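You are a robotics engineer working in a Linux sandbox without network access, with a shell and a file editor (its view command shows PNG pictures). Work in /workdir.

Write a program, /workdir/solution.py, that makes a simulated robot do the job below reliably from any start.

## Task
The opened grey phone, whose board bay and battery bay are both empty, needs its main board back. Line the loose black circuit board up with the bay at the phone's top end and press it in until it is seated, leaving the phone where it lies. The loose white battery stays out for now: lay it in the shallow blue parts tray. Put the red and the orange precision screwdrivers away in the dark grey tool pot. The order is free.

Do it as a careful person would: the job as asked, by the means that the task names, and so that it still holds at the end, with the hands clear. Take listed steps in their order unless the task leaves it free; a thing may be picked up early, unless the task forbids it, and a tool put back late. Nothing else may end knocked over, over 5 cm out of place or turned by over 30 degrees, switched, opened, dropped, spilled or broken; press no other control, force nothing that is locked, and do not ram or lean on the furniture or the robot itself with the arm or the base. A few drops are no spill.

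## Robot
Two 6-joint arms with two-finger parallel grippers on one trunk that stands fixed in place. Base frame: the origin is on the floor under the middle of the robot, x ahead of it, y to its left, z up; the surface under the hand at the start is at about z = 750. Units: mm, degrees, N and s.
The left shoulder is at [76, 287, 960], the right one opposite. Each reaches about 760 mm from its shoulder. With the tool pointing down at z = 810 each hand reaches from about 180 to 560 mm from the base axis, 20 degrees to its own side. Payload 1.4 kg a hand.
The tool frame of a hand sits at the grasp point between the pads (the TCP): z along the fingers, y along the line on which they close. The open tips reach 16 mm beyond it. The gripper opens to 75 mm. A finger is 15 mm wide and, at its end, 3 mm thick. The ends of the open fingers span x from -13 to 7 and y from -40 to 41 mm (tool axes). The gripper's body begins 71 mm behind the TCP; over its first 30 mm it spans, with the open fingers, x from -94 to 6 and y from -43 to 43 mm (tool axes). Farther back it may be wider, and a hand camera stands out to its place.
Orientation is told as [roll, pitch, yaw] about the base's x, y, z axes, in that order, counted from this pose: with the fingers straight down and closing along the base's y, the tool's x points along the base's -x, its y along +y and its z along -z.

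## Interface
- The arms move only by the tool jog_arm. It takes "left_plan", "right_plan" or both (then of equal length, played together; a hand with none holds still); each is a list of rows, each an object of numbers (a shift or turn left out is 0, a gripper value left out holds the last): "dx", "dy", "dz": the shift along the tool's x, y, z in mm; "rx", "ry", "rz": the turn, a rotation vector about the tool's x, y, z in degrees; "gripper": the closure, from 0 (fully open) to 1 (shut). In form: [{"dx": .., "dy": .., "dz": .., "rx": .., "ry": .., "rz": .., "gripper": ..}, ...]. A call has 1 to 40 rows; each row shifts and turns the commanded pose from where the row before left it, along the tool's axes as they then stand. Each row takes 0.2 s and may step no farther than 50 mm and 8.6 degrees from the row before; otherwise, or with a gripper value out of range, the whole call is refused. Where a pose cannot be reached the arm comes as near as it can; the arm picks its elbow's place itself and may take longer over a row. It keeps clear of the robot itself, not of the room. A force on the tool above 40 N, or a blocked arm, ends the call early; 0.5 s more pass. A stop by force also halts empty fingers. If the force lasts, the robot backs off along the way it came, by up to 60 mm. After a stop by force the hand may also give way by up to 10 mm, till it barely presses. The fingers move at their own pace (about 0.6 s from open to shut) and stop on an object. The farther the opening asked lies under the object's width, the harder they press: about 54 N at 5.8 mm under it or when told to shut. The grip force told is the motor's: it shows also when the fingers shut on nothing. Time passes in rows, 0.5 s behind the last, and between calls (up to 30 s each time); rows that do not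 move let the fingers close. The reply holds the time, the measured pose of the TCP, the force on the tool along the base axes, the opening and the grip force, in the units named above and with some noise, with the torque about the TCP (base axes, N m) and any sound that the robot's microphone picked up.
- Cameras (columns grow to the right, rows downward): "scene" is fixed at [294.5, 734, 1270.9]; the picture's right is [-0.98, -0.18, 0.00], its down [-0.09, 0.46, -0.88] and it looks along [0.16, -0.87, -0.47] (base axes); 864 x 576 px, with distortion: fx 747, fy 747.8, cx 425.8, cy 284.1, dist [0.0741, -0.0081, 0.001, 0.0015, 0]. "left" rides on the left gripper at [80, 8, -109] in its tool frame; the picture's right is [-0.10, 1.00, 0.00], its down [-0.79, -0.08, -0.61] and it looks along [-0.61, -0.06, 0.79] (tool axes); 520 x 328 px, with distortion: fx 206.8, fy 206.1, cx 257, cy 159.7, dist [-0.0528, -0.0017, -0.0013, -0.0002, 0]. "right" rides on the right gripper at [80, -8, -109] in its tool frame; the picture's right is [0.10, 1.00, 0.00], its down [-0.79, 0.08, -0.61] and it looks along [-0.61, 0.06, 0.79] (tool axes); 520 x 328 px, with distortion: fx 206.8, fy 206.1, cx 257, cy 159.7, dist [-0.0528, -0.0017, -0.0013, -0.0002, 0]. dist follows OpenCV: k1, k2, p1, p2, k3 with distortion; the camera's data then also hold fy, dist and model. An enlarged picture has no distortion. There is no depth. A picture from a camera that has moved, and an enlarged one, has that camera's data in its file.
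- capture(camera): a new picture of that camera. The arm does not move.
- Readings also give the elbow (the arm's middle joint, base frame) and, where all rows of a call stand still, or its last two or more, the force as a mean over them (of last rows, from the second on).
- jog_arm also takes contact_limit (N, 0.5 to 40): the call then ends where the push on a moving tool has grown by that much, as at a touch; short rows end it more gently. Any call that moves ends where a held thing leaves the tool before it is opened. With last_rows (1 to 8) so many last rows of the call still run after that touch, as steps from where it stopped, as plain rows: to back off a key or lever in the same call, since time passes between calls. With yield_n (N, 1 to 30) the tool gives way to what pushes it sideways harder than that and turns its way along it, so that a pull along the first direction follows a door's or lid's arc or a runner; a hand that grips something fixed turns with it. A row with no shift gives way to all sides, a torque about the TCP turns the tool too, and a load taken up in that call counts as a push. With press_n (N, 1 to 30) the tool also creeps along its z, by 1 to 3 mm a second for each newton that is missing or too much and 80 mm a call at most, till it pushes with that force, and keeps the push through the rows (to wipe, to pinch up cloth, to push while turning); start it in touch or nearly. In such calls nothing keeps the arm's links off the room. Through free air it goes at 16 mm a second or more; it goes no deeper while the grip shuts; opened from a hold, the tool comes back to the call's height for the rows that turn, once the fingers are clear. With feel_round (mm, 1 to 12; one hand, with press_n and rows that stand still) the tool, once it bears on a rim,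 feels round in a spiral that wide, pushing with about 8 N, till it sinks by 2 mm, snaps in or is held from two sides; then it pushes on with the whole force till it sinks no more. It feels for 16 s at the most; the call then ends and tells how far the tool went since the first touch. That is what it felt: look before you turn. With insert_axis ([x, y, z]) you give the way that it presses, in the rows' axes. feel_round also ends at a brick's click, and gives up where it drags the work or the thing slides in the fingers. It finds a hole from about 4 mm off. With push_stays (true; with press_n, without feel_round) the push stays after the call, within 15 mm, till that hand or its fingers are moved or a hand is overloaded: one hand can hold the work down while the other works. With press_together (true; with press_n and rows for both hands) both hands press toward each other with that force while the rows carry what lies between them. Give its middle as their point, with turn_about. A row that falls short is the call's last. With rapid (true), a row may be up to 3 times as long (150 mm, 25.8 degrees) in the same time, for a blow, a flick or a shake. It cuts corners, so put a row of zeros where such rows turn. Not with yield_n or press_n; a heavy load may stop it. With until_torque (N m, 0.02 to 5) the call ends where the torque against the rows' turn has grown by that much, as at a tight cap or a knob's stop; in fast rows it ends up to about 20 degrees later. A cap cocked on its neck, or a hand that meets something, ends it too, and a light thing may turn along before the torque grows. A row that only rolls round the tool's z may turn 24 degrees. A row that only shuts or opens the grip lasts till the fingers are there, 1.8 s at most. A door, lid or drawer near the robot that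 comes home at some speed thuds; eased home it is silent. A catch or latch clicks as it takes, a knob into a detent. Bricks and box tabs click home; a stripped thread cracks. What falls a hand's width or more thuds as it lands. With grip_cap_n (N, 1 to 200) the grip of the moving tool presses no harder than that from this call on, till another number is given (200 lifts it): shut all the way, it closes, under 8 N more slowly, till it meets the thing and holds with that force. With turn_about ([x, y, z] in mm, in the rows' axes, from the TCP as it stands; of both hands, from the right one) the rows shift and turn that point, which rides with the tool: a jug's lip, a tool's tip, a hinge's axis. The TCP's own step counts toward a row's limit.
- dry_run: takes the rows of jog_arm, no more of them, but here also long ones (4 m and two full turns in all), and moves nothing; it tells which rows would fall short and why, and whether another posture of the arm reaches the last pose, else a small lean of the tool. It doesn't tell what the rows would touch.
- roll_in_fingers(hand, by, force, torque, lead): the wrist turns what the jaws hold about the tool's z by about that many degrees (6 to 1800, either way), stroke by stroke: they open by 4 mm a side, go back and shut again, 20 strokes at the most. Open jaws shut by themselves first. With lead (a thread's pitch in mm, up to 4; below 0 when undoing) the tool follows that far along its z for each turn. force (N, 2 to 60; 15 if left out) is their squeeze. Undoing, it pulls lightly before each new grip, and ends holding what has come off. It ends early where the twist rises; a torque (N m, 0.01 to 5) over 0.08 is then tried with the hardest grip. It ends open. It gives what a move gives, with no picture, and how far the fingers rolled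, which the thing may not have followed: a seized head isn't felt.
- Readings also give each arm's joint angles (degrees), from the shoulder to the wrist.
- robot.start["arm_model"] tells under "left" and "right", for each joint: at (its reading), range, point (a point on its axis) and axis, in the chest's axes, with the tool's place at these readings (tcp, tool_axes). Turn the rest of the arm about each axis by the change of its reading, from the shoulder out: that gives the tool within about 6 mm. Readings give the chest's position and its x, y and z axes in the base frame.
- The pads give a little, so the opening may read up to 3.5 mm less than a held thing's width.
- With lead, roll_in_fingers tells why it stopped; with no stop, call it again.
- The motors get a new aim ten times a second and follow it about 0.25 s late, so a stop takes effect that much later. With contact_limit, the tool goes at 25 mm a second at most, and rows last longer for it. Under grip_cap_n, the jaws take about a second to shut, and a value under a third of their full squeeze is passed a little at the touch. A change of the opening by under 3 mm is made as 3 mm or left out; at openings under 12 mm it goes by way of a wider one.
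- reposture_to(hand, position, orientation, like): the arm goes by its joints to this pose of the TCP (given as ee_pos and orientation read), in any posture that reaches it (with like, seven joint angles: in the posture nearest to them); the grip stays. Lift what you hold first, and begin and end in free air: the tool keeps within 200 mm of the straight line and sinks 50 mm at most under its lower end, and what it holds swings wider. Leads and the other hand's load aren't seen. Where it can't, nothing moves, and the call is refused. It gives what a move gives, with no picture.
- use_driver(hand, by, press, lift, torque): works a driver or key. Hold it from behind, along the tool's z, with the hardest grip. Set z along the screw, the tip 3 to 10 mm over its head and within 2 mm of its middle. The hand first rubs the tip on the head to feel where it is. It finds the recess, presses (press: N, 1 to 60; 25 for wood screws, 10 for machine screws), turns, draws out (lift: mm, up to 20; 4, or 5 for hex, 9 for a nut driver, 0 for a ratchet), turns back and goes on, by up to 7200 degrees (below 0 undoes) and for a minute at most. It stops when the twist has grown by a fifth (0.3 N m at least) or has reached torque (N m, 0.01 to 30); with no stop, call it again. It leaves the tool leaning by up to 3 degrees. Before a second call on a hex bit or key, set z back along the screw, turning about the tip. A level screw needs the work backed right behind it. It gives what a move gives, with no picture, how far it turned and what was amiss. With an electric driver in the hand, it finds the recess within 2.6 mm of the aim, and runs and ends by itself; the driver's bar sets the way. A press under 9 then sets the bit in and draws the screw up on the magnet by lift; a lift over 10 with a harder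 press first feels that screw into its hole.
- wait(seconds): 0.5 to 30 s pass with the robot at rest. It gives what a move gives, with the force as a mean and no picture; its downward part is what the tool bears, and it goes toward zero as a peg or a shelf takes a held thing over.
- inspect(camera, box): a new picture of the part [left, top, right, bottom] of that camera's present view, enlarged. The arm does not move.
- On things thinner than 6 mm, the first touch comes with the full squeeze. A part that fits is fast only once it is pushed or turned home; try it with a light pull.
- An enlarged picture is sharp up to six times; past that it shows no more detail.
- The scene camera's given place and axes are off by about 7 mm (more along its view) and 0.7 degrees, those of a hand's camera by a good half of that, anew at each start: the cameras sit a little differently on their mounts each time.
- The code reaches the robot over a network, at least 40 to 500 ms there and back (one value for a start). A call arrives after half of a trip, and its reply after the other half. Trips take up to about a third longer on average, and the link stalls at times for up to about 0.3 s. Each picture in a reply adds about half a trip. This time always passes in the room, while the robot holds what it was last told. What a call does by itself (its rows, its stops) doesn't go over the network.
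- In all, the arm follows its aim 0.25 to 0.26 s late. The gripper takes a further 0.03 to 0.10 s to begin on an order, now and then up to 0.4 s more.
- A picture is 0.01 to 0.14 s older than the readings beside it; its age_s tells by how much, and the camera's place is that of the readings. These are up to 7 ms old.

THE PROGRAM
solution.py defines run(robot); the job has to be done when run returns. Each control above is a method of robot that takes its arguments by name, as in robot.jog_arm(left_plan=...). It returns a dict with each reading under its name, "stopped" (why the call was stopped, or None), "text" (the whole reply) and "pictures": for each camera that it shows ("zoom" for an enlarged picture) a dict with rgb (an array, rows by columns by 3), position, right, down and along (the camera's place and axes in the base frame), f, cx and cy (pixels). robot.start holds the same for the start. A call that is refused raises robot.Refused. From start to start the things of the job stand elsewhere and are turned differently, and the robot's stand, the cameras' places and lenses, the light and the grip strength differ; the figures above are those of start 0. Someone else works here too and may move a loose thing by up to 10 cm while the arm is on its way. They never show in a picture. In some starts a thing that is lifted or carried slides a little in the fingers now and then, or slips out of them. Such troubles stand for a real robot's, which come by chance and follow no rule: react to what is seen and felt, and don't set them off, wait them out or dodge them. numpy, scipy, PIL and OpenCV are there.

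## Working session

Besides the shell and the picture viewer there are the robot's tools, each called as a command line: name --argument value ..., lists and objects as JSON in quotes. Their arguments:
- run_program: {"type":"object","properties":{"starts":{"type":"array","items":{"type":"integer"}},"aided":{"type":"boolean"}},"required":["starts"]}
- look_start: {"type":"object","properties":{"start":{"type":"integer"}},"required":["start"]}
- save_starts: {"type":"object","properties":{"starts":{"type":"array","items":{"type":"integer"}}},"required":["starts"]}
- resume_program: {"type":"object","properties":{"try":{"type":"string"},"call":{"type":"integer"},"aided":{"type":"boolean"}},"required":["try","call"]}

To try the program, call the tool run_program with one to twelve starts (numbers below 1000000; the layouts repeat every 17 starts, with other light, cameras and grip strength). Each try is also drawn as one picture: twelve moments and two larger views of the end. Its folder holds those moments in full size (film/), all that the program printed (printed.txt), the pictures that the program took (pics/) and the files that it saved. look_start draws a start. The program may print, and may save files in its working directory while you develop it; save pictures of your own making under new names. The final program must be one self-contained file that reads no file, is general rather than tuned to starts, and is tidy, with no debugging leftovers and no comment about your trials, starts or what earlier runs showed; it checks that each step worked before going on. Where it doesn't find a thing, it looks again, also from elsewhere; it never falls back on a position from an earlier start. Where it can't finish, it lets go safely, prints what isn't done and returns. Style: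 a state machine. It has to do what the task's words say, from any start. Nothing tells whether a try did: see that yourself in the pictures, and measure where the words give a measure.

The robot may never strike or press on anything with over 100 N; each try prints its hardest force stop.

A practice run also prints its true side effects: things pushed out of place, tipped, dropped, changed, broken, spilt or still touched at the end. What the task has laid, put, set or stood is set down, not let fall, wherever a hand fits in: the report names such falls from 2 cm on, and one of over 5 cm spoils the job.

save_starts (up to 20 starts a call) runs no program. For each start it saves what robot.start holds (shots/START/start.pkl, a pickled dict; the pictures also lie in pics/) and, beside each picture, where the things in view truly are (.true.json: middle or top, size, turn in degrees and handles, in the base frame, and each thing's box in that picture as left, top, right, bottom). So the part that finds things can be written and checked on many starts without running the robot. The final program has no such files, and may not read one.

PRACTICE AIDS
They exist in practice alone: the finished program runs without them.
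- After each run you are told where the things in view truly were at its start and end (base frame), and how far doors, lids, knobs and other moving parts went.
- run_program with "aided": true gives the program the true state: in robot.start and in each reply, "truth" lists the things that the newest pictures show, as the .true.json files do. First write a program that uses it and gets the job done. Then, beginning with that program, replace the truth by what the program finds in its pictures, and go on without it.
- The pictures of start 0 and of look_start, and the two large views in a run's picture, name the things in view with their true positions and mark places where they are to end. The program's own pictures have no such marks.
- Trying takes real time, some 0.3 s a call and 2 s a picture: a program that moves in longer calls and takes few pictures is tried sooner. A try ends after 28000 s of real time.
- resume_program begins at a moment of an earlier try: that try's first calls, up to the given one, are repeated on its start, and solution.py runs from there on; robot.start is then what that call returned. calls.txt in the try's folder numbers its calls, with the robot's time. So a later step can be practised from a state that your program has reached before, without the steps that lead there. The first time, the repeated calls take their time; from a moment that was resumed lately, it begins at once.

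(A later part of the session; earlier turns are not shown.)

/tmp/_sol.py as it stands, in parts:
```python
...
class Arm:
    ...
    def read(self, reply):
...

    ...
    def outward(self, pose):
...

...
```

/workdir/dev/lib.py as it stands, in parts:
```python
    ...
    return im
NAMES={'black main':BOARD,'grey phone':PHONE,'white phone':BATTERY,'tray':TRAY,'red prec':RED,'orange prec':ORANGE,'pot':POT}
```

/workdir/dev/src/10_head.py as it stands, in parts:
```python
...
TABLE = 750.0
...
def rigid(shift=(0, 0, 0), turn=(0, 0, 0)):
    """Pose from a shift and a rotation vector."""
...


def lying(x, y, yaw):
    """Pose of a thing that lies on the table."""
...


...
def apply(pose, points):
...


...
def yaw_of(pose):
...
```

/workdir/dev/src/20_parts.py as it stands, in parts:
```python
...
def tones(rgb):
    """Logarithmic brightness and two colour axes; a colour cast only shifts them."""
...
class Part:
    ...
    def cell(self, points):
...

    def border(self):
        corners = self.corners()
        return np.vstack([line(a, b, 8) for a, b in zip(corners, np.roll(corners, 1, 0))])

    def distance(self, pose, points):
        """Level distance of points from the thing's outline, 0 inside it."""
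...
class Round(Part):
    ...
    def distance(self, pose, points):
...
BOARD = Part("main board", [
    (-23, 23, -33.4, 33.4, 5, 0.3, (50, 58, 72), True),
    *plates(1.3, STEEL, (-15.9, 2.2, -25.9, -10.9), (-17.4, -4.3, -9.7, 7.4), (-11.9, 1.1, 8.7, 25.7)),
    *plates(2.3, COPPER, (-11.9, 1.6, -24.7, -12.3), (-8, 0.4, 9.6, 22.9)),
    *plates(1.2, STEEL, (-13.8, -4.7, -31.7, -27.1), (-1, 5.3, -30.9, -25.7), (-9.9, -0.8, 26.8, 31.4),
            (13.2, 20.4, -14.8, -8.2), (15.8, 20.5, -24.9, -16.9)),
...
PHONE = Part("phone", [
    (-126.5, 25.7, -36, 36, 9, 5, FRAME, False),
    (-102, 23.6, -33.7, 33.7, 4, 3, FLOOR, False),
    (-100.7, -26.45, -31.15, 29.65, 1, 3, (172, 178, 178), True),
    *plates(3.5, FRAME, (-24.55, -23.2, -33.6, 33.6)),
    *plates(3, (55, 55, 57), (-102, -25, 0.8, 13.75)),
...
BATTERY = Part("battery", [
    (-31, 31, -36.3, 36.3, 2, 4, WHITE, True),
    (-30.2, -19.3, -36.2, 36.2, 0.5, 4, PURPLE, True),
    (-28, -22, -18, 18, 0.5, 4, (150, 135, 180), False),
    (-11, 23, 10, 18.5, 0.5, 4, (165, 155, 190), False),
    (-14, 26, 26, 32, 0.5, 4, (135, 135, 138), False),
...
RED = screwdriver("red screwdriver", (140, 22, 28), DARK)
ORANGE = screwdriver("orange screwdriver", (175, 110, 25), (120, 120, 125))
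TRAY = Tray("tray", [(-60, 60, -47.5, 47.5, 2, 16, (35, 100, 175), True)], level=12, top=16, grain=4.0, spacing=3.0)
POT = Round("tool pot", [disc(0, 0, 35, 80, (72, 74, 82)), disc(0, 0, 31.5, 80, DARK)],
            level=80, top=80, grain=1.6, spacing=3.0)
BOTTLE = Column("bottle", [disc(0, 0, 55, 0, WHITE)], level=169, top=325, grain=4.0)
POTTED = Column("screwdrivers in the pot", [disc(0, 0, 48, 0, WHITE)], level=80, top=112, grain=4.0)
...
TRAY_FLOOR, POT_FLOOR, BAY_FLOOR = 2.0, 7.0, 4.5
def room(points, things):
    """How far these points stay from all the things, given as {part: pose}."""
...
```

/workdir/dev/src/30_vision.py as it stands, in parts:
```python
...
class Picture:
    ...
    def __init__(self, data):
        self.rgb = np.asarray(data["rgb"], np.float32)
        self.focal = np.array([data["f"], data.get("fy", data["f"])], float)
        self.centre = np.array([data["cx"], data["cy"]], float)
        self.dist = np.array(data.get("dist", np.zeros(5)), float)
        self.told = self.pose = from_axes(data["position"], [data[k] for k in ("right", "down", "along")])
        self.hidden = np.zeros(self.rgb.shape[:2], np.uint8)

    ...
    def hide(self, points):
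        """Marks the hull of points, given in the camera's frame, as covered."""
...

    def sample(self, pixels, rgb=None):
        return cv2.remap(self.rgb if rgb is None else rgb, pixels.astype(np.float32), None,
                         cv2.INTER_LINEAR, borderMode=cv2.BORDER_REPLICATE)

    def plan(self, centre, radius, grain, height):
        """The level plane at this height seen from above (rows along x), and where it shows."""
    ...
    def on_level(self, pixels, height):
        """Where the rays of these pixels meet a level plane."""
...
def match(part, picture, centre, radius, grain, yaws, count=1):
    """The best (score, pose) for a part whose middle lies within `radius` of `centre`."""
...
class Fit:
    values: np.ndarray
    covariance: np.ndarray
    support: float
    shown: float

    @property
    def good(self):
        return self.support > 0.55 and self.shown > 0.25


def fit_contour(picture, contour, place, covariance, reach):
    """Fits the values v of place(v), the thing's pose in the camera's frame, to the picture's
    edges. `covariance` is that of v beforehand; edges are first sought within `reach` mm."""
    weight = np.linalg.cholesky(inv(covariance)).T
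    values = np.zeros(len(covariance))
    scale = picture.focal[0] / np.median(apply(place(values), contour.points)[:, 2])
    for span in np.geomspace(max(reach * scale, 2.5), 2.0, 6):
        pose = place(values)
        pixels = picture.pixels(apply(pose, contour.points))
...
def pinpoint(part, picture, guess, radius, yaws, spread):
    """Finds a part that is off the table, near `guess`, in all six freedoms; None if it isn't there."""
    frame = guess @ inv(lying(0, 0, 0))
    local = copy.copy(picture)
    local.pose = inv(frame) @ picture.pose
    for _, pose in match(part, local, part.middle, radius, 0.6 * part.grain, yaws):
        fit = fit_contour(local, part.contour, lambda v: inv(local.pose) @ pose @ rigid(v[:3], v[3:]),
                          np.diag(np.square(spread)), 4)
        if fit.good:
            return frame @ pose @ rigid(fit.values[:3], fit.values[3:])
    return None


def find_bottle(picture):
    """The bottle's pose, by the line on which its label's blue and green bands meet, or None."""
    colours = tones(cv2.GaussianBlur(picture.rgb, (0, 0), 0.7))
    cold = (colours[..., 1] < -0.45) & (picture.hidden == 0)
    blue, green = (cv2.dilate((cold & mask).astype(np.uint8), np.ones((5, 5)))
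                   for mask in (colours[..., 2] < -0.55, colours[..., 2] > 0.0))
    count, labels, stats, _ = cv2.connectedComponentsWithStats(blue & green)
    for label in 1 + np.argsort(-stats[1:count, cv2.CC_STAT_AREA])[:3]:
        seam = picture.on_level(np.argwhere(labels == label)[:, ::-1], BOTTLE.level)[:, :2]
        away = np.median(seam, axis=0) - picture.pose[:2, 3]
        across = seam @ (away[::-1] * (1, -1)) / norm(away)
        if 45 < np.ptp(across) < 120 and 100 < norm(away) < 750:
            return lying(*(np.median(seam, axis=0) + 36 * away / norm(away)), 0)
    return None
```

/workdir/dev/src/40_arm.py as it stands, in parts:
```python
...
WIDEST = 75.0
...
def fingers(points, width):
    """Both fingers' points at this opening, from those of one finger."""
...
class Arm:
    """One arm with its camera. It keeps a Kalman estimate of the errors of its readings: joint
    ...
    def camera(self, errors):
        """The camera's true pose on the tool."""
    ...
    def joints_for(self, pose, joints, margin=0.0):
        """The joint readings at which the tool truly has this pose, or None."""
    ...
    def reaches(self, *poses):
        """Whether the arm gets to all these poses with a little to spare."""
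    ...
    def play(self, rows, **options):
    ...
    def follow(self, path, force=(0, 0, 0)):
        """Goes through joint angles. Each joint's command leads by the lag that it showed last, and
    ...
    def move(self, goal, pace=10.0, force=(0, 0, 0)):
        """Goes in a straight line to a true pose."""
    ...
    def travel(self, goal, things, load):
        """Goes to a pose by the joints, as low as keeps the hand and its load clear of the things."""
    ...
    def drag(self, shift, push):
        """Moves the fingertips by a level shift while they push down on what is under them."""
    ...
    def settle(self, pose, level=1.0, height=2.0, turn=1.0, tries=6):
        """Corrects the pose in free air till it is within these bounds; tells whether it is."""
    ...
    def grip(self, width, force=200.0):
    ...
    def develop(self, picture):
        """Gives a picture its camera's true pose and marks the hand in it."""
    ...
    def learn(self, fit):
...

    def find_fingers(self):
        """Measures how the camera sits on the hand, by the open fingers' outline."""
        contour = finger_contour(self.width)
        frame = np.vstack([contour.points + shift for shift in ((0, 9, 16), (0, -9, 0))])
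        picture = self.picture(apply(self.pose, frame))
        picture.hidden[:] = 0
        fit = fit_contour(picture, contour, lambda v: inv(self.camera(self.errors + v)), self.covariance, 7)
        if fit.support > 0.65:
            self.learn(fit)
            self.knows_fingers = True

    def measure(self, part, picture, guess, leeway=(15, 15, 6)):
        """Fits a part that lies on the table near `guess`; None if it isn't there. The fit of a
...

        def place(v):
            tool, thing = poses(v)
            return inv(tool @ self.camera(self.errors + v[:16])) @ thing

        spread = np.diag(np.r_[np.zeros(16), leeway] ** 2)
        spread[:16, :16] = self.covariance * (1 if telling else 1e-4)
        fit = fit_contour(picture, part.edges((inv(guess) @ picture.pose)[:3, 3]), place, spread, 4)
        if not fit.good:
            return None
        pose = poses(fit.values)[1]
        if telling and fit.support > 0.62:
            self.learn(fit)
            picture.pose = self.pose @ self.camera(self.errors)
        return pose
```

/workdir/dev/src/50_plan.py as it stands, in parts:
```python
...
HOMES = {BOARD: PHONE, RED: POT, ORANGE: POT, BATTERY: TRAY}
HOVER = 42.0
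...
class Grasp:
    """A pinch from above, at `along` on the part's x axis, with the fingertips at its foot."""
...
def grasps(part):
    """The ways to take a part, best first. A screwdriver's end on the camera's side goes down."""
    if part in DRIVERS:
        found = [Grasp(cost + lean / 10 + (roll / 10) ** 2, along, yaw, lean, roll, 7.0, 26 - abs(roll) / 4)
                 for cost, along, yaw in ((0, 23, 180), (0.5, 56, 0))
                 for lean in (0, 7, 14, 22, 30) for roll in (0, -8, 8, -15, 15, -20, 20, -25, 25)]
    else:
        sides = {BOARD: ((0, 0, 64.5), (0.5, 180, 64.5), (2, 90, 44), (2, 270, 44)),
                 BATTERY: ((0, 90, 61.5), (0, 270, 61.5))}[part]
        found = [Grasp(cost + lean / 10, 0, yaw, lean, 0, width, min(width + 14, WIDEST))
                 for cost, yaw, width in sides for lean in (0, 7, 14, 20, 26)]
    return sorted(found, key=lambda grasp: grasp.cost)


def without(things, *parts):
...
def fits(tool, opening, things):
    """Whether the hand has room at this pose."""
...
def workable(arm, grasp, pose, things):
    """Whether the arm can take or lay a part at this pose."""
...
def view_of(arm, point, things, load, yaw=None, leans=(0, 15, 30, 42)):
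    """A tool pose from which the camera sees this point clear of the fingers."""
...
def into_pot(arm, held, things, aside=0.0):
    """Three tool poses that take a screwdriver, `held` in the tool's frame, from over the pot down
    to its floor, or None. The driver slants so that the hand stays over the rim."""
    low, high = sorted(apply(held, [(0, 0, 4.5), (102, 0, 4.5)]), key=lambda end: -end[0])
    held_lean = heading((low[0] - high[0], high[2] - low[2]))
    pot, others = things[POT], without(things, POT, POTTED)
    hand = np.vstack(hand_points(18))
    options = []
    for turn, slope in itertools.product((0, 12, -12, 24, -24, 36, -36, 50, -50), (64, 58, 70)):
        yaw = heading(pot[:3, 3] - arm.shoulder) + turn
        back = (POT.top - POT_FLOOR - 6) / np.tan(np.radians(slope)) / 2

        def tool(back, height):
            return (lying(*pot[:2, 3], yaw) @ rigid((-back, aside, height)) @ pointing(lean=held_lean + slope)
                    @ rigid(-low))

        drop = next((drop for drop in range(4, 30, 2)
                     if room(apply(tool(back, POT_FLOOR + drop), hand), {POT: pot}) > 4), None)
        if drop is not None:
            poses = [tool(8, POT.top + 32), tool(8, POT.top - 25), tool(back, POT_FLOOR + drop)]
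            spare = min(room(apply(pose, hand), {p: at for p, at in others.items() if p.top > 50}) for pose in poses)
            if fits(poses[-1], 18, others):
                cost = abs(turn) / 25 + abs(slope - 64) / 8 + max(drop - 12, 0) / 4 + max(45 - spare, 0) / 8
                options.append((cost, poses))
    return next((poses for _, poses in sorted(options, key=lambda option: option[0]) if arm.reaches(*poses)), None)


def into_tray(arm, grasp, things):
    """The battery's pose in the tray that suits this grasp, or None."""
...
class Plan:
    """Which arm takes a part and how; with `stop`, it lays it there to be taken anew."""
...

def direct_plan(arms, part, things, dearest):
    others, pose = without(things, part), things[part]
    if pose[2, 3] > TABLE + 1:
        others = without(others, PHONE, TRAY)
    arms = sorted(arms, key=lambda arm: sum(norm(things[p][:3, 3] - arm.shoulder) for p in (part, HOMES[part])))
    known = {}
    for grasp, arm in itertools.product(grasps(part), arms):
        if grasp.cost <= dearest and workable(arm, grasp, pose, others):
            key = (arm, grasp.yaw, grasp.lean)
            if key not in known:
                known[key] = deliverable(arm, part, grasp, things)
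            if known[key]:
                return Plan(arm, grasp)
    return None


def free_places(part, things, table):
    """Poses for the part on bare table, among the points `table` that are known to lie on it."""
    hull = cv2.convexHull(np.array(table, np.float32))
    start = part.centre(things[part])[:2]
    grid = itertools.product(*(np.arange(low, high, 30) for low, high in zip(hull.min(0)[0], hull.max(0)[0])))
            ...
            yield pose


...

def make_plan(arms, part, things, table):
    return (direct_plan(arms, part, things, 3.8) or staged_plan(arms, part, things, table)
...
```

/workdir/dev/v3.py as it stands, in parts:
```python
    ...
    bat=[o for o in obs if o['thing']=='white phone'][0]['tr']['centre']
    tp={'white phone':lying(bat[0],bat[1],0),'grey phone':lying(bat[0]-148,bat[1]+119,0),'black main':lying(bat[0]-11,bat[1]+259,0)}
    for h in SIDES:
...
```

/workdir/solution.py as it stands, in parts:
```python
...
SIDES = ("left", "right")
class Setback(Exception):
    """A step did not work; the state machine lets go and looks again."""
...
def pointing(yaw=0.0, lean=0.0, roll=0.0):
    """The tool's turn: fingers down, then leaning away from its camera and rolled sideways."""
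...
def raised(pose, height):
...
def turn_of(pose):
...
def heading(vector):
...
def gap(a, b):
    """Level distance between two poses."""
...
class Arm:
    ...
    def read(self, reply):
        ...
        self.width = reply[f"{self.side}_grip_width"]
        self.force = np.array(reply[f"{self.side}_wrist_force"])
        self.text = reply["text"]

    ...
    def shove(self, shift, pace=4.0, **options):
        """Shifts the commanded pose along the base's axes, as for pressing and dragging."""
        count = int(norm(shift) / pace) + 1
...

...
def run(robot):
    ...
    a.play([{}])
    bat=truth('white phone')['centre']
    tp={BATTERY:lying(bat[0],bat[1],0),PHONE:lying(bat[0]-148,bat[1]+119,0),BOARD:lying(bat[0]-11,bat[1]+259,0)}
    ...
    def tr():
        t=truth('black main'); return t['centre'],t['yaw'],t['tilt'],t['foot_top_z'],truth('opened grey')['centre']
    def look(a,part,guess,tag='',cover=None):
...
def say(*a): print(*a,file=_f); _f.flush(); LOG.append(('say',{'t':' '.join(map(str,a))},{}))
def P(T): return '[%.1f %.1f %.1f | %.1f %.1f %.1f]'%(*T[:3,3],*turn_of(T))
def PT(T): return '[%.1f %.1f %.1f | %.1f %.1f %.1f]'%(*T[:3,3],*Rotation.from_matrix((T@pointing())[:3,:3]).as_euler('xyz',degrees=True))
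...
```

```bash
cd /workdir; python3 - <<'E'
def sub(path, old, new):
    s=open(path).read(); assert s.count(old)==1,(path,old,s.count(old)); open(path,'w').write(s.replace(old,new))
F='dev/src/50_plan.py'
sub(F,"(0.5, 56, 0)","(0.5, 59, 0)")
sub(F,"(64, 58, 70)","(60, 66, 72)")
sub(F,"back = (POT.top - POT_FLOOR - 6) / np.tan(np.radians(slope)) / 2","back = 0.42 * (POT.top - POT_FLOOR - 6) / np.tan(np.radians(slope))")
sub(F,"abs(slope - 64) / 8","(slope - 60) / 10")
s=open(F).read(); a=s.index('def free_places'); b=s.index('def make_plan')
s=s[:a]+'''def free_places(part, things, table, near):
    """Poses for the part on bare table near a point. The points `table` are known to lie on it."""
    hull = cv2.convexHull(np.array(table, np.float32))
    grid = itertools.product(*(np.arange(low, high, 25) for low, high in zip(hull.min(0)[0], hull.max(0)[0])))
    spots = [spot for spot in grid if cv2.pointPolygonTest(hull, tuple(map(float, spot)), True) > 25]
    options = [(norm(spot - near[:2]) + abs(turn), spot, turn)
               for spot in spots for turn in (0, 30, -30, 60, -60, 90, -90, 135, -135)]
    for _, spot, turn in sorted(options):
        pose = lying(*spot, yaw_of(things[part]) + turn) @ rigid((*-part.middle, 0))
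        if room(apply(pose, part.border()), without(things, part)) > 25:
            yield pose


def staged_plan(arms, part, things, table):
    """A plan that lays the part where it can be taken for its home."""
    others = without(things, part)
    takes = (Plan(arm, grasp) for grasp, arm in itertools.product(grasps(part), arms)
             if workable(arm, grasp, things[part], surroundings(part, things)))
    takes = list(itertools.islice(takes, 8))
    last = min(arms, key=lambda arm: norm(things[HOMES[part]][:3, 3] - arm.shoulder))
    near = last.shoulder + 450 * last.outward(things[part])
    for stop in itertools.islice(free_places(part, things, table, near), 80 if takes else 0):
        if direct_plan(arms, part, {**others, part: stop}, 1.3):
            for take in takes:
                if workable(take.arm, replace(take.grasp, roll=0), stop, others):
                    return replace(take, stop=stop)
    return None


'''+s[b:]
s=s.replace('''def direct_plan(arms, part, things, dearest):
    others, pose = without(things, part), things[part]
    if pose[2, 3] > TABLE + 1:
        others = without(others, PHONE, TRAY)
''','''def surroundings(part, things):
    """The things round a part, but for what it lies on."""
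    return without(things, part, *((PHONE, TRAY) if things[part][2, 3] > TABLE + 1 else ()))


def direct_plan(arms, part, things, dearest):
    others, pose = surroundings(part, things), things[part]
''')
open(F,'w').write(s)
E
python3 dev/p1.py
```

```text
0 l y0 l7 r0 | l y0 l0 r0 pot(yaw 24 lean 59 low 16) | r y180 l0 r0 pot(yaw 0 lean 72 low 4) | r y90 l0 r0 0.2s
1 l y0 l0 r0 | l y0 l0 r0 pot(yaw 50 lean 66 low 16) | r y0 l0 r0 stop(406,3,96) | r y90 l0 r0 0.9s
2 l y0 l20 r0 | l y0 l0 r0 pot(yaw 0 lean 59 low 16) | r y0 l14 r-8 stop(456,24,96) | r y270 l0 r0 1.5s
3 l y0 l0 r0 | l y0 l0 r0 pot(yaw 11 lean 59 low 16) | l y180 l0 r0 pot(yaw 0 lean 66 low 4) | r y90 l0 r0 0.2s
4 l y0 l26 r0 | l y0 l0 r0 pot(yaw 36 lean 66 low 16) | l y180 l30 r25 stop(531,123,96) | None 1.9s
5 l y270 l0 r0 | l y0 l0 r0 pot(yaw 0 lean 59 low 16) | r y180 l0 r0 pot(yaw 0 lean 66 low 4) | r y90 l0 r0 0.2s
6 l y0 l7 r0 | l y0 l0 r0 pot(yaw 36 lean 59 low 16) | r y180 l0 r0 stop(454,12,96) | r y90 l0 r0 2.0s
7 l y0 l7 r0 | l y0 l0 r0 pot(yaw 0 lean 59 low 16) | l y180 l0 r0 pot(yaw 0 lean 66 low 4) | r y90 l0 r0 0.2s
8 l y0 l0 r0 | l y0 l0 r0 pot(yaw 50 lean 59 low 16) | r y180 l0 r0 pot(yaw 0 lean 72 low 4) | r y90 l0 r0 0.2s
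9 r y0 l7 r0 | r y180 l0 r0 pot(yaw 0 lean 59 low 14) | r y180 l0 r0 pot(yaw 0 lean 59 low 14) | r y90 l0 r0 0.2s
10 l y0 l20 r0 | l y0 l0 r0 pot(yaw 36 lean 66 low 16) | r y0 l30 r-8 stop(456,87,96) | None 1.9s
11 l y0 l0 r0 | l y0 l0 r0 pot(yaw 36 lean 66 low 16) | l y180 l22 r0 stop(456,31,96) | r y270 l0 r0 1.2s
12 l y0 l0 r0 | l y0 l0 r0 pot(yaw 50 lean 66 low 16) | r y180 l0 r0 pot(yaw 0 lean 72 low 4) | r y90 l0 r0 0.2s
13 l y0 l7 r0 | l y0 l0 r0 pot(yaw 36 lean 59 low 16) | r y180 l0 r0 stop(431,44,126) | r y90 l0 r0 3.6s
14 l y0 l20 r0 | l y0 l0 r0 pot(yaw 0 lean 59 low 16) | r y180 l0 r0 pot(yaw 0 lean 66 low 4) | r y90 l0 r0 0.2s
15 l y0 l7 r0 | l y0 l0 r0 pot(yaw 0 lean 59 low 16) | r y180 l0 r0 pot(yaw 0 lean 66 low 4) | r y90 l0 r0 0.2s
16 l y0 l0 r0 | l y0 l0 r0 pot(yaw 24 lean 59 low 16) | r y0 l0 r0 stop(406,-13,96) | r y90 l0 r0 1.4s
```

```bash
cd /workdir; python3 - <<'E'
def sub(path, old, new):
    s=open(path).read(); assert s.count(old)==1,(path,old,s.count(old)); open(path,'w').write(s.replace(old,new))
V='dev/src/30_vision.py'; A='dev/src/40_arm.py'; F='dev/src/50_plan.py'
sub(V,'''
    @property
    def good(self):
        return self.support > 0.55 and self.shown > 0.25
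''','''
    def confirms(self, part):
        return self.support > (0.45 if part in DRIVERS else 0.6) and self.shown > 0.25
''')
sub(V,"if fit.good:","if fit.confirms(part):")
sub(V,'''    def sample(self''','''    def covered_by(self, points):
        """A copy in which the hull of these points of the base frame is hidden too."""
        other = copy.copy(self)
        other.hidden = self.hidden.copy()
        if len(points):
            other.hide(apply(inv(self.pose), points))
        return other

    def sample(self''')
sub(V,"self.told = self.pose = from_axes","self.pose = from_axes")
sub(A,"if not fit.good:","if not fit.confirms(part):")
sub(A,"if telling and fit.support > 0.62:\n            self.learn(fit)\n            picture.pose = self.pose @ self.camera(self.errors)\n","if telling:\n            self.learn(fit)\n")
sub(F,"{POT: pot}) > 4)","{POT: pot}) > 3)")
sub(F,"range(4, 30, 2)","range(4, 30)")
sub(F,"450 * last.outward","410 * last.outward")
Pp='dev/src/20_parts.py'
sub(Pp,'''    def border(self):
        corners = self.corners()
''','''    def block(self):
        return np.vstack([self.corners(0.5, 0), self.corners(0.5, min(self.top, 9))])

    def border(self, margin=0.0):
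        corners = self.corners(margin)
''')
E
cat > dev/src/60_job.py <<'E'
# ---------------------------------------------------------------- the job

VIEWS = [(side, rigid(place) @ pointing(yaw, lean)) for side, place, yaw, lean in (
    ("left", (280, 150, 1000), 0, 0), ("right", (280, -150, 1000), 0, 0),
    ("left", (380, 200, 1030), 0, 33), ("right", (390, -150, 1030), 0, 25),
    ("left", (420, 30, 980), -15, 12), ("right", (420, -20, 1000), 30, 28),
    ("left", (330, 330, 1020), 10, 18), ("right", (340, -330, 980), -10, 10))]
PARKED = {"left": rigid((260, 320, 1000)) @ pointing(), "right": rigid((260, -320, 1000)) @ pointing()}
BAY_FRAME = np.array([(x, y, 3) for x in (-70, 30) for y in (-42, 42)])
NOTHING = np.zeros((0, 3))
SQUEEZE = {BOARD: 22.0, BATTERY: 25.0, RED: 45.0, ORANGE: 45.0}
TASKS = {BOARD: "the main board is not seated in the phone", RED: "the red screwdriver is not in the pot",
         ORANGE: "the orange screwdriver is not in the pot", BATTERY: "the battery is not in the tray"}
TRIES = 7


class Job:
    """The state machine. Each state is a method that returns the next; a Setback leads to `recover`."""

    def __init__(self, robot):
        self.robot = robot
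        self.arms = {side: Arm(robot, side) for side in SIDES}
        self.where, self.table = {}, []
        self.done, self.tries, self.rounds = set(), Counter(), Counter()
        self.arm = self.arms["left"]
        self.part = self.plan = self.held = self.origin = None

    def run(self):
        state = self.survey
        while state:
            try:
                state = state()
            except (Setback, self.robot.Refused) as trouble:
                print(f"{state.__name__}: {trouble}")
                state = self.choose if state == self.recover else self.recover
        print("; ".join(task for part, task in TASKS.items() if part not in self.done) or "all is done")

    def again(self, step, limit):
        """Counts a step's rounds within the present try."""
        self.rounds[step] += 1
        if self.rounds[step] > limit:
            raise Setback(f"too many rounds of {step}")

    # ------------------------------------------------------------ moving

    def things(self):
        """What the hands must keep clear of."""
        return self.where if self.held is None else without(self.where, self.part)

    def load(self):
        if self.held is None:
            return NOTHING
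        return apply(self.held, np.vstack([self.part.border(), self.part.block()]))

    def park(self, arm):
        if norm(arm.pose[:3, 3] - PARKED[arm.side][:3, 3]) > 30:
            arm.travel(PARKED[arm.side], self.where, NOTHING)

    def go(self, arm, pose):
        """Takes one arm to a pose, with the other out of its way."""
        for other in self.arms.values():
            if other is not arm:
                self.park(other)
        self.arm = arm
        arm.travel(pose, self.things(), self.load())
        self.check_hold()

    def rise(self, height):
        """Lifts the hand straight up, drawing it in where its reach ends."""
        arm = self.arm
        for inward in (0, 0.2, 0.5):
            goal = rigid(height * ((0, 0, 1) - inward * arm.outward(arm.pose))) @ arm.pose
            if arm.joints_for(goal, arm.joints, 1.0) is not None:
                break
        arm.move(goal)

    def touch_down(self, pose):
        """Lowers the tool to a pose at which something bears it, and leans on that lightly."""
        self.arm.move(raised(pose, -1.5), pace=4)
        self.arm.follow([self.arm.joints], (0, 0, -3))

    def holding(self):
        return self.held is not None and abs(self.arm.width - self.plan.grasp.width) < 4

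    def check_hold(self):
        if self.held is not None and not self.holding():
            raise Setback(f"the {self.part.name} is not in the fingers")

    def release(self, spare):
        self.held = None
        self.arm.grip(max(self.arm.width + spare, 15))

    def lay(self, pose):
        """Sets the held part down at a pose and lifts the hand off it."""
        tool = replace(self.plan.grasp, roll=0).tool(pose) if self.part in DRIVERS else pose @ inv(self.held)
        self.arm.settle(raised(tool, 22), level=1.5, height=4)
        self.check_hold()
        self.touch_down(tool)
        self.release(7)
        self.where[self.part] = pose
        self.rise(HOVER)

    # ------------------------------------------------------------ looking

    def note(self, part, pose):
        self.where[part] = pose
        if part is POT and POTTED in self.where:
            self.where[POTTED] = pose
        if part is not BOTTLE:
            self.table.append(part.centre(pose)[:2])

    def footing(self, part, pose):
        """How high the phone or the tray may hold the part off the table."""
        inner = apply(pose, part.border(-min(8, part.half.min())))
        return max([height for base, height in ((PHONE, PHONE.top), (TRAY, TRAY_FLOOR))
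                    if part in HOMES and base in self.where and base.distance(self.where[base], inner).min() == 0],
                   default=0.0)

    def sight(self, part, guess, radius=25.0):
        """Looks closely for a part near `guess` and notes its pose; tells whether it is there."""
        arm, centre = self.arm, part.centre(guess)
        frame = centre + (part.radius + radius / 2) * np.array([(1, 0, 0), (-1, 0, 0), (0, 1, 0), (0, -1, 0)])
        picture = arm.picture(frame).covered_by(apply(arm.pose, self.load()))
        for score, pose in match(part, picture, centre[:2], radius, 0.6 * part.grain, part.YAWS):
            footing = self.footing(part, pose)
            if score < 0.15:
                pose = None
            elif footing:
                pose = pinpoint(part, picture, raised(pose, footing), 8, (-4, 0, 4), (3, 3, 3, 4, 4, 4))
            else:
                pose = arm.measure(part, picture, pose)
            if pose is not None:
                self.note(part, pose)
                return True
        return False

    def confirm(self, part, radius=25.0):
        """Sights a part where it was seen last; if it is gone, it is forgotten."""
        if not self.sight(part, self.where[part], radius):
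            del self.where[part]
            raise Setback(f"the {part.name} is not where it was")

    def search(self, wanted, views):
        """Looks from one place after another till these things are found."""
        for side, view in views:
            missing = [part for part in wanted if part not in self.where]
            if not missing:
                return
            arm = self.arms[side]
            self.go(arm, view)
            if arm.width < WIDEST - 2:
                arm.grip(WIDEST)
            if not arm.knows_fingers:
                arm.find_fingers()
            picture = arm.picture()
            middle = picture.on_level(picture.centre * (1, 0.6), 0)[0, :2]
            for part in missing:
                arm.develop(picture)
                if part is BOTTLE:
                    pose = find_bottle(picture)
                    if pose is not None:
                        self.note(part, pose)
                    continue
                for score, guess in match(part, picture, middle, 300, max(part.grain, 2.0), part.YAWS, 3):
                    if score < 0.12 or self.sight(part, guess, 15):
                        break

    def look_at(self, point, **options):
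        self.go(self.arm, view_of(self.arm, point, self.things(), self.load(), **options))

    def look_in_hand(self):
        """Measures how the part lies in the fingers."""
        arm, part = self.arm, self.part
        self.check_hold()
        guess = arm.pose @ self.held
        spread = (4, 1, 1, 0.1, 2, 1) if part in DRIVERS else (3, 3, 3, 5, 5, 3)
        pose = pinpoint(part, arm.picture(apply(guess, part.corners(12))), guess, 14, (-3, 0, 3), spread)
        if pose is not None:
            self.held = inv(arm.pose) @ pose
        return pose is not None

    def look_at_bay(self, guess):
        """Measures the phone and the board over it; returns the board's pose in the phone's frame."""
        arm = self.arm
        picture = arm.picture(apply(self.where[PHONE], np.vstack([BAY_FRAME, apply(guess, BOARD.corners(8))])))
        cover = apply(self.where[PHONE] @ guess, BOARD.block())
        phone = arm.measure(PHONE, picture.covered_by(cover), self.where[PHONE], (2, 2, 0.7))
        if phone is not None:
            self.where[PHONE] = phone
        board = pinpoint(BOARD, arm.develop(picture), self.where[PHONE] @ guess, 14, (-6, -3, 0, 3, 6), [3] * 6)
        if board is None:
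            raise Setback("the board is not seen over its bay")
        return inv(self.where[PHONE]) @ board

    # ------------------------------------------------------------ states: finding and taking

    def survey(self):
        self.search((PHONE, BOARD, BATTERY, TRAY, RED, ORANGE, POT, BOTTLE), VIEWS[:4])
        return self.choose

    def choose(self):
        """Starts a try at the open task that has had the fewest."""
        self.held = None
        self.rounds.clear()
        open_tasks = [part for part in HOMES if part not in self.done and self.tries[part] < TRIES]
        if not open_tasks:
            return self.finish
        self.part = min(open_tasks, key=lambda part: self.tries[part] // 3 + 3 * self.pinned(part))
        self.tries[self.part] += 1
        return self.locate

    def pinned(self, part):
        """Whether a screwdriver lies on the part."""
        return part in self.where and any(
            part.distance(self.where[part], apply(self.where[driver], driver.border())).min() == 0
            for driver in DRIVERS if driver in self.where and driver is not part)

    def locate(self):
        wanted = (HOMES[self.part], self.part)
        self.search(wanted, VIEWS)
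        for part in wanted:
            if part not in self.where:
                self.tries[self.part] += 2
                raise Setback(f"the {part.name} is not to be seen")
        return self.approach

    def approach(self):
        """Goes over the part and makes sure that the grasp still suits it."""
        self.again("approaching", 6)
        part = self.part
        self.plan = make_plan(self.arms.values(), part, self.where, self.table)
        if self.plan is None:
            return self.fetch
        arm, grasp = self.plan.arm, self.plan.grasp
        self.go(arm, grasp.tool(self.where[part], HOVER))
        arm.grip(WIDEST if part in DRIVERS else grasp.opening)
        self.confirm(part, 35)
        tool = grasp.tool(self.where[part], HOVER)
        close = gap(tool, arm.pose) < 25 and norm(turn_of(inv(tool) @ arm.pose)) < 15
        suits = fits(grasp.tool(self.where[part]), grasp.opening, surroundings(part, self.where))
        return self.take if close and suits else self.approach

    def take(self):
        arm, grasp, part = self.arm, self.plan.grasp, self.part
        if part in DRIVERS:
            arm.grip(grasp.opening)
        arm.move(grasp.tool(self.where[part], 20))
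        self.confirm(part, 15)
        self.origin = self.where[part]
        arm.settle(grasp.tool(self.origin, 14 if part in DRIVERS else 9), tries=4)
        if self.footing(part, self.origin) == PHONE.top:
            arm.move(grasp.tool(lying(*self.origin[:2, 3], yaw_of(self.origin)), PHONE.top + 0.5), pace=3)
        else:
            self.touch_down(grasp.tool(self.origin))
        if grasp.roll:
            arm.grip(13)
            arm.follow([arm.joints], (0, 0, -4))
        arm.grip(0, SQUEEZE[part])
        self.held = inv(grasp.tool(np.eye(4)))
        self.check_hold()
        self.rise(HOVER - 10)
        self.look_in_hand()
        if self.plan.stop is not None:
            return self.lay_nearer
        return {PHONE: self.line_up, TRAY: self.lay_in_tray, POT: self.stand_in_pot}[HOMES[part]]

    def lay_nearer(self):
        self.go(self.arm, replace(self.plan.grasp, roll=0).tool(self.plan.stop, HOVER))
        self.lay(self.plan.stop)
        self.confirm(self.part)
        return self.approach

    def fetch(self):
        """Draws a part that no grasp reaches toward the nearer shoulder, with the shut fingertips."""
        part, pose = self.part, self.where[self.part]
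        arm = min(self.arms.values(), key=lambda arm: norm(pose[:3, 3] - arm.shoulder))
        others, outward = without(self.where, part), arm.outward(pose)

        def tool(lean):
            point = part.centre(self.where[part]) * (1, 1, 0) + (13 * outward if part in DRIVERS else (0, 0, part.top))
            return Grasp(0, 0, heading(outward), lean, 0, 0, 0).tool(rigid(point + (0, 0, TABLE)))

        lean = next((lean for lean in range(0, 43, 6)
                     if fits(tool(lean), 0, others) and arm.reaches(raised(tool(lean), 25))), None)
        shifts = (apply(rigid(turn=(0, 0, turn)), -length * outward)
                  for length in (60, 30) for turn in (0, 20, -20, 40, -40, 60, -60))
        shift = next((shift for shift in shifts
                      if all(room(apply(rigid(share * shift) @ pose, part.border()), others) > 4 * share
                             for share in (0.5, 1))), None)
        if lean is None or shift is None:
            raise Setback(f"the {part.name} can't be reached")
        self.go(arm, raised(tool(lean), 25))
        self.confirm(part, 35)
        arm.grip(0)
        arm.settle(raised(tool(lean), 12), level=2)
        self.touch_down(tool(lean))
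        arm.drag(shift[:2], 2 if part in DRIVERS else 7)
        self.rise(HOVER)
        arm.grip(WIDEST)
        self.where[part] = rigid(shift) @ self.where[part]
        self.confirm(part, 65)
        return self.approach

    # ------------------------------------------------------------ states: the board

    def line_up(self):
        """Brings the board just over its bay and lets it in."""
        arm = self.arm

        def tool(height):
            return raised(self.where[PHONE], height) @ inv(self.held)

        beyond = rigid(-32 * tool(0)[:3, 0] * (1, 1, 0)) @ tool(32)
        self.go(arm, beyond if arm.reaches(beyond) and fits(beyond, arm.width, self.things()) else tool(45))
        self.confirm(PHONE, 35)
        arm.move(tool(24))
        for height in (24, 9.5, 9, 9, 9, 9):
            if height < 24:
                arm.move(tool(height), pace=5)
                arm.settle(tool(height), level=0.5, height=1.2, turn=0.6, tries=10)
            self.check_hold()
            board = self.look_at_bay(inv(self.where[PHONE]) @ arm.pose @ self.held)
            self.held = inv(arm.pose) @ self.where[PHONE] @ board
            if norm(board[:2, 3]) < 0.8 and board[2, 3] < 11 and norm(turn_of(board)) < 1.5:
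                break
        self.release(11)
        self.where[BOARD] = raised(self.where[PHONE], BAY_FLOOR)
        self.rise(22)
        return self.check_bay

    def check_bay(self):
        """Presses a board that lies in its bay; one that has caught on the rim is nudged first."""
        self.again("checking the bay", 6)
        board = self.look_at_bay(inv(self.where[PHONE]) @ self.where[BOARD])
        self.where[BOARD] = self.where[PHONE] @ board
        if norm(board[:2, 3]) > 10 or abs(yaw_of(board)) > 6:
            return self.approach
        inside = norm(board[:2, 3]) < 1.6 and board[2, 3] < 6.8
        return self.press if inside or self.rounds["nudging"] > 2 * self.rounds["pressing"] + 1 else self.nudge

    def fingertips_on_board(self):
        arm = self.arm
        top = lying(*self.where[BOARD][:2, 3], yaw_of(self.where[PHONE]))
        tool = replace(self.plan.grasp, lean=min(self.plan.grasp.lean, 14)).tool(top, 7.5)
        if not arm.reaches(raised(tool, 20)):
            tool = self.plan.grasp.tool(top, 7.5)
        arm.grip(0)
        arm.move(raised(tool, 10))
        arm.settle(raised(tool, 10), level=1.5, tries=3)
        self.touch_down(tool)

    def leave_board(self):
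        self.arm.follow([self.arm.joints])
        self.rise(26)
        self.arm.grip(WIDEST)

    def nudge(self):
        self.again("nudging", 5)
        miss = (self.where[PHONE] - self.where[BOARD])[:2, 3]
        self.fingertips_on_board()
        self.arm.drag(miss * (1 + 1 / max(norm(miss), 0.1)), 5)
        self.leave_board()
        return self.check_bay

    def press(self):
        """Pushes straight down, ever harder, till the board snaps home."""
        self.again("pressing", 3)
        arm = self.arm
        self.fingertips_on_board()
        touch = arm.joints
        for push in range(7, 38, 3):
            if arm.snapped:
                break
            arm.follow([touch] * 2, (0, 0, -push))
        self.leave_board()
        if not arm.snapped:
            return self.nudge
        self.where[BOARD] = self.where[PHONE] @ self.look_at_bay(raised(np.eye(4), BAY_FLOOR))
        if gap(self.where[BOARD], self.where[PHONE]) > 4:
            raise Setback("the board does not lie in its bay")
        self.done.add(BOARD)
        return self.choose

    # ------------------------------------------------------------ states: the battery

    def lay_in_tray(self):
        def goal():
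            pose = into_tray(self.arm, self.plan.grasp, self.where)
            if pose is None:
                raise Setback("the tray is out of reach")
            return pose

        self.go(self.arm, raised(goal(), HOVER) @ inv(self.held))
        self.confirm(TRAY)
        self.look_in_hand()
        self.lay(goal())
        return self.check_tray

    def check_tray(self):
        self.arm.grip(WIDEST)
        self.confirm(BATTERY)
        self.sight(TRAY, self.where[TRAY], 15)
        corners = apply(inv(self.where[TRAY]) @ self.where[BATTERY], BATTERY.corners())
        if (np.abs(corners[:, :2]) > TRAY.half).any() or corners[:, 2].max() > 11:
            raise Setback("the battery does not lie flat in the tray")
        self.done.add(BATTERY)
        return self.choose

    # ------------------------------------------------------------ states: the screwdrivers

    def stand_in_pot(self):
        arm = self.arm

        def poses():
            way = into_pot(arm, self.held, self.things(), 4 if POTTED in self.where else -4)
            if way is None:
                raise Setback("the pot is out of reach")
            return way

        self.look_at(POT.centre(self.where[POT]), yaw=heading(poses()[0][:3, 2]), leans=(35, 45, 25))
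        self.confirm(POT, 35)
        self.look_in_hand()
        over, inside, down = poses()
        self.go(arm, over)
        arm.settle(over, level=2, height=4, turn=2, tries=3)
        self.check_hold()
        arm.move(inside, pace=8)
        arm.move(down, pace=6)
        arm.settle(down, level=3, height=3, turn=3, tries=2)
        self.check_hold()
        self.release(9)
        del self.where[self.part]
        self.where[POTTED] = self.where[POT]
        arm.move(rigid((0, 0, 14)) @ arm.pose @ rigid((0, 0, -35)))
        arm.move(rigid((0, 0, 50)) @ arm.pose @ rigid((0, 0, -30)), pace=20)
        return self.check_pot

    def check_pot(self):
        """The pot must stand, with the screwdriver's colour in its mouth or nowhere else."""
        part = self.part
        self.arm.grip(WIDEST)
        self.look_at(POT.centre(self.where[POT]), leans=(15, 25, 35, 45))
        self.confirm(POT)
        if not shows_in_pot(part, self.arm, self.where[POT]):
            self.search((part,), VIEWS[:4])
            if part in self.where:
                raise Setback(f"the {part.name} lies outside the pot")
        self.done.add(part)
        return self.choose

    # ------------------------------------------------------------ states: trouble and the end

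    def recover(self):
        """Lays back what is held, frees the hand and has the part sought anew."""
        arm = self.arm
        try:
            arm.play([{}])
            if self.holding():
                self.rise(70 if self.part in DRIVERS else 25)
                self.go(arm, replace(self.plan.grasp, roll=0).tool(self.origin, HOVER))
                self.lay(self.origin)
        finally:
            if self.held is not None:
                self.release(8)
            if arm.pose[2, 3] < TABLE + 150:
                self.rise(50)
            arm.grip(WIDEST)
            if self.part in self.where and not self.sight(self.part, self.where[self.part], 40):
                del self.where[self.part]
        return self.choose

    def finish(self):
        for arm in self.arms.values():
            try:
                self.park(arm)
            except (Setback, self.robot.Refused) as trouble:
                print(f"the {arm.side} arm stays where it is: {trouble}")


def shows_in_pot(driver, arm, pot):
    """Whether the screwdriver's colour is seen in or just over the pot's mouth."""
    mouth = apply(pot, np.vstack([POT.corners(-7, POT.top), POT.corners(0, POT.top + 25)]))
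    picture = arm.picture(mouth)
    inside = picture.covered_by(mouth).hidden > picture.hidden
    colours = tones(cv2.GaussianBlur(picture.rgb, (0, 0), 1.5))[inside]
    hue = tones(driver.paint[tuple(driver.cell(np.array((45.0, 0.0))).astype(int))])[1:]
    along, across = colours[:, 1:] @ hue / norm(hue), colours[:, 1:] @ (hue[::-1] * (1, -1)) / norm(hue)
    return np.mean((along > 0.6 * norm(hue)) & (np.abs(across) < 0.3 * along)) > 0.003


def run(robot):
    Job(robot).run()
E
cat > dev/wrap.py <<'E'


# ---------------------------------------------------------------- DEV ONLY
import pickle, time, traceback, os, functools
LOG=[]
np.set_printoptions(precision=1,suppress=True,linewidth=170)
_f=open('dev.txt','w')
def say(*a): print('%3d'%len(LOG),*a,file=_f); _f.flush()
def P(T): return 'None' if T is None else '[%.1f %.1f %.1f | %.1f %.1f %.1f]'%(*T[:3,3],*turn_of(T))
def PT(T): return '[%.1f %.1f %.1f | %.1f %.1f %.1f]'%(*T[:3,3],*Rotation.from_matrix((T@pointing())[:3,:3]).as_euler('xyz',degrees=True))
class Logged:
    def __init__(s,r): s._r=r; s.start=r.start; s.Refused=r.Refused; LOG.append(('start',{},r.start))
    def __getattr__(s,n):
        def f(**k):
            r=getattr(s._r,n)(**k); LOG.append((n,dict(k),r))
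            extra=[l for l in r['text'].split('\n') if n=='jog_arm' and not l.startswith(('left','right','chest','clock','stops so'))]
            if extra: say('   !!',extra, r.get(JOB[0].arm.side+'_wrist_force'))
            return r
        return f
JOB=[None]
TN={BOARD:'black main',PHONE:'grey phone',BATTERY:'white phone',TRAY:'tray',RED:'red prec',ORANGE:'orange prec',POT:'pot',BOTTLE:'bottle'}
def truth(name):
    for _,_,r in LOG[::-1]:
        for t in r.get('truth',[]):
            if name in t['name'] and 'centre' in t and 'goal' not in t['name'] and 'key' not in t['name']: return t
def err(part,pose):
    t=truth(TN[part])
    if t is None or pose is None: return ''
    return 'err %s true %s y%d t%d'%(part.centre(pose)[:2]-t['centre'][:2],[int(v) for v in t['centre']],t['yaw'],t['tilt'])
LAST={}
def _hook(owner,name,after=None,before=None):
    g=owner if isinstance(owner,dict) else None
    f=g[name] if g else getattr(owner,name)
    @functools.wraps(f)
    def w(*a,**k):
        if before: before(*a,**k)
        r=f(*a,**k)
        if after: after(r,*a,**k)
        return r
    if g: g[name]=w
    else: setattr(owner,name,w)
def _pic(r,arm,*a,**k): LOG[-1][1].update(pose=r.pose,hidden=np.packbits(r.hidden),tool=arm.pose)
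_hook(Arm,'picture',_pic)
def _m(r,part,pic,c,rad,*a,**k):
    LAST['m']=r[0][0] if r else -1
    if rad>200: say('   wide',part.name,' '.join('%.2f(%d,%d)'%(s,*part.centre(p)[:2]) for s,p in r))
_hook(globals(),'match',_m)
_hook(globals(),'fit_contour',lambda r,*a,**k:LAST.update(f='sup %.2f sh %.2f'%(r.support,r.shown)))
def _s(r,job,part,guess,*a,**k):
    LOG[-1][1].update(thing=part.name,found=job.where.get(part) if r else None,guess=guess)
    say('  sight',job.arm.side[0],part.name,'OK' if r else 'NO','m %.2f'%LAST.get('m',0),LAST.get('f'),(P(job.where[part])+err(part,job.where[part])) if r else part.centre(guess))
_hook(Job,'sight',_s,lambda *a,**k:LAST.clear())
_hook(globals(),'find_bottle',lambda r,*a:say('  bottle',P(r),err(BOTTLE,r)))
_hook(Arm,'find_fingers',lambda r,a:say('  fingers',LAST['f'],a.errors[6:9]))
def _h(r,job):
    LOG[-1][1].update(thing=job.part.name,found=job.arm.pose@job.held)
    say('  hand',r,'m %.2f'%LAST.get('m',0),LAST.get('f'),'w',job.arm.width,P(job.plan.grasp.tool(np.eye(4))@job.held),err(job.part,job.arm.pose@job.held))
_hook(Job,'look_in_hand',_h)
def _b(r,job,g):
    LOG[-1][1].update(thing=BOARD.name,found=job.where[PHONE]@r,phone=job.where[PHONE]); t=truth('black main'); p=truth('opened grey')
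    say('  bay',P(r),LAST.get('f'),'ph',LAST.get('ph'),t and (np.subtract(t['centre'],p['centre'])-(50,0,0),t['yaw']-p['yaw'],t['tilt'],t['foot_top_z']))
_hook(Job,'look_at_bay',_b)
_hook(Arm,'measure',lambda r,*a,**k:LAST.update(ph=LAST['f']))
_hook(globals(),'make_plan',lambda p,*a:say('  plan',p and (p.arm.side,p.grasp,P(p.stop))))
_hook(globals(),'shows_in_pot',lambda r,*a:say('  shows',r))
_hook(Job,'touch_down',lambda r,job,pose:say('  touch',(job.arm.pose-pose)[:3,3],LOG[-1][2][job.arm.side+'_wrist_force']))
_hook(Job,'release',None,lambda job,s:say('  release',PT(job.arm.pose),job.arm.width))
for _n in 'survey locate approach take lay_nearer fetch line_up check_bay nudge press lay_in_tray check_tray stand_in_pot check_pot recover finish'.split():
    _hook(Job,_n,None,lambda job,_n=_n:(JOB.__setitem__(0,job),say(_n.upper(),job.part and job.part.name)))
_print=print
def print(*a,**k):
    if 'file' not in k: say('PRINT',*a)
    _print(*a,**k)
_run=run
def run(robot):
    try: _run(Logged(robot))
    except Exception: say(traceback.format_exc()); _print('CRASH',traceback.format_exc()[-400:])
    finally: pickle.dump(LOG,open('log.pkl','wb'))
E
cat > dev/mk.sh <<'E'
#!/bin/bash
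cd /workdir; python3 - "$@" <<'P'
import glob,sys
s='\n\n\n'.join(open(f).read().strip('\n') for f in sorted(glob.glob('dev/src/*.py')))+'\n'
for f in sys.argv[1:]: s+=open('dev/'+f+'.py').read()
compile(s,'solution.py','exec'); open('solution.py','w').write(s)
P
E
chmod +x dev/mk.sh; dev/mk.sh wrap; python3 -m pyflakes solution.py 2>/dev/null | head; df -h /workdir | tail -1
```

```text
/dev/vda        252G  2.0G   80G   3% /
```

run_program --starts '[17]' --aided true

```text
start 17: the program ran to its end; ended at 755 s after 508 calls; force stops 1, the hardest at 40 N; side effects: none; picture: runs/012_start17/film.png
truly, at the start (base frame, mm): red precision screwdriver middle [349.0, 206.0, 754.0], turned -90.0 degrees; grey tool pot middle [549.0, 218.0, 790.0], turned 36.0 degrees; orange precision screwdriver middle [464.0, -71.0, 755.0], turned -8.0 degrees; white phone battery middle [480.0, -149.0, 752.0], turned 0.0 degrees; blue parts tray top [320.0, -285.0, 752.0], turned -15.0 degrees; opened grey phone middle [282.0, -30.0, 753.0], turned -90.0 degrees; loudspeaker module middle [218.0, -50.0, 754.0], turned -90.0 degrees; blue parts tray middle [320.0, -285.0, 758.0], turned -11.0 degrees; blue bottle cap middle [588.0, 379.0, 1061.0], turned -50.0 degrees; large water bottle middle [588.0, 379.0, 907.0], turned -50.0 degrees; black main board middle [469.0, 110.0, 752.0], turned -90.0 degrees; short side strap middle [572.0, -359.0, 757.0]; used tissue wad middle [646.0, -101.0, 753.0]
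truly, at the end (base frame, mm): red precision screwdriver middle [349.0, 206.0, 754.0], turned -90.0 degrees; grey tool pot middle [599.0, 289.0, 790.0], turned 37.0 degrees; orange precision screwdriver middle [600.0, 284.0, 796.0], turned 68.0 degrees; white phone battery middle [485.0, -142.0, 752.0], turned 0.0 degrees; blue parts tray top [320.0, -285.0, 752.0], turned -15.0 degrees; opened grey phone middle [282.0, -30.0, 753.0], turned -90.0 degrees; blue parts tray middle [320.0, -285.0, 758.0], turned -11.0 degrees; blue bottle cap middle [588.0, 379.0, 1061.0], turned -50.0 degrees; large water bottle middle [588.0, 379.0, 907.0], turned -50.0 degrees; loudspeaker module middle [218.0, -50.0, 754.0], turned -90.0 degrees; black main board middle [332.0, -30.0, 755.0], turned -90.0 degrees; short side strap middle [572.0, -359.0, 757.0]; black head mount plate middle [574.0, -395.0, 758.0], turned -86.0 degrees; black head strap middle [618.0, -397.0, 759.0]
truly, parts that move: blue phone power key slides from 0 (shut) to 1 (open) mm: -0 at the start, -0 to -0 on the way, -0 at the end; watch bracelet end turns from 0 (shut) to 100 (open) degrees: -0 at the start, -0 to -0 on the way, -0 at the end; clear swing hood turns from 0 (shut) to 72 (open) degrees: -0 at the start, -0 to -0 on the way, -0 at the end; black phone power key slides from 0 (shut) to 1 (open) mm: -0 at the start, -0 to -0 on the way, -0 at the end
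stand_in_pot: the tool pot is not where it was
recover: a pose was out of reach
take: the red screwdriver is not in the fingers
check_pot: the red screwdriver lies outside the pot
approach: the orange screwdriver is not where it was
approach: the orange screwdriver is not where it was
fetch: the orange screwdriver can't be reached
take: the battery is not in the fingers
recover: a pose was out of reach
take: stopped in row 2 (right hand): the force on the tool passed its limit at 40 N (the readings are from after the stop); the commanded pose is now the measured one
lay_in_tray: the tray is not where it was
approach: the red screwdriver is not where it was
approach: the red screwdriver is not where it was
approach: the red screwdriver is not where it was
fetch: the orange screwdriver can't be reached
fetch: the orange screwdriver can't be reached
fetch: the orange screwdriver can't be reached
locate: the tray is not to be seen
approach: the red screwdriver is not where it was
fetch: the orange screwdriver can't be reached
lay_in_tray: the tray is not where it was
the red screwdriver is not in the pot; the orange screwdriver is not in the pot; the battery is not in the tray
```

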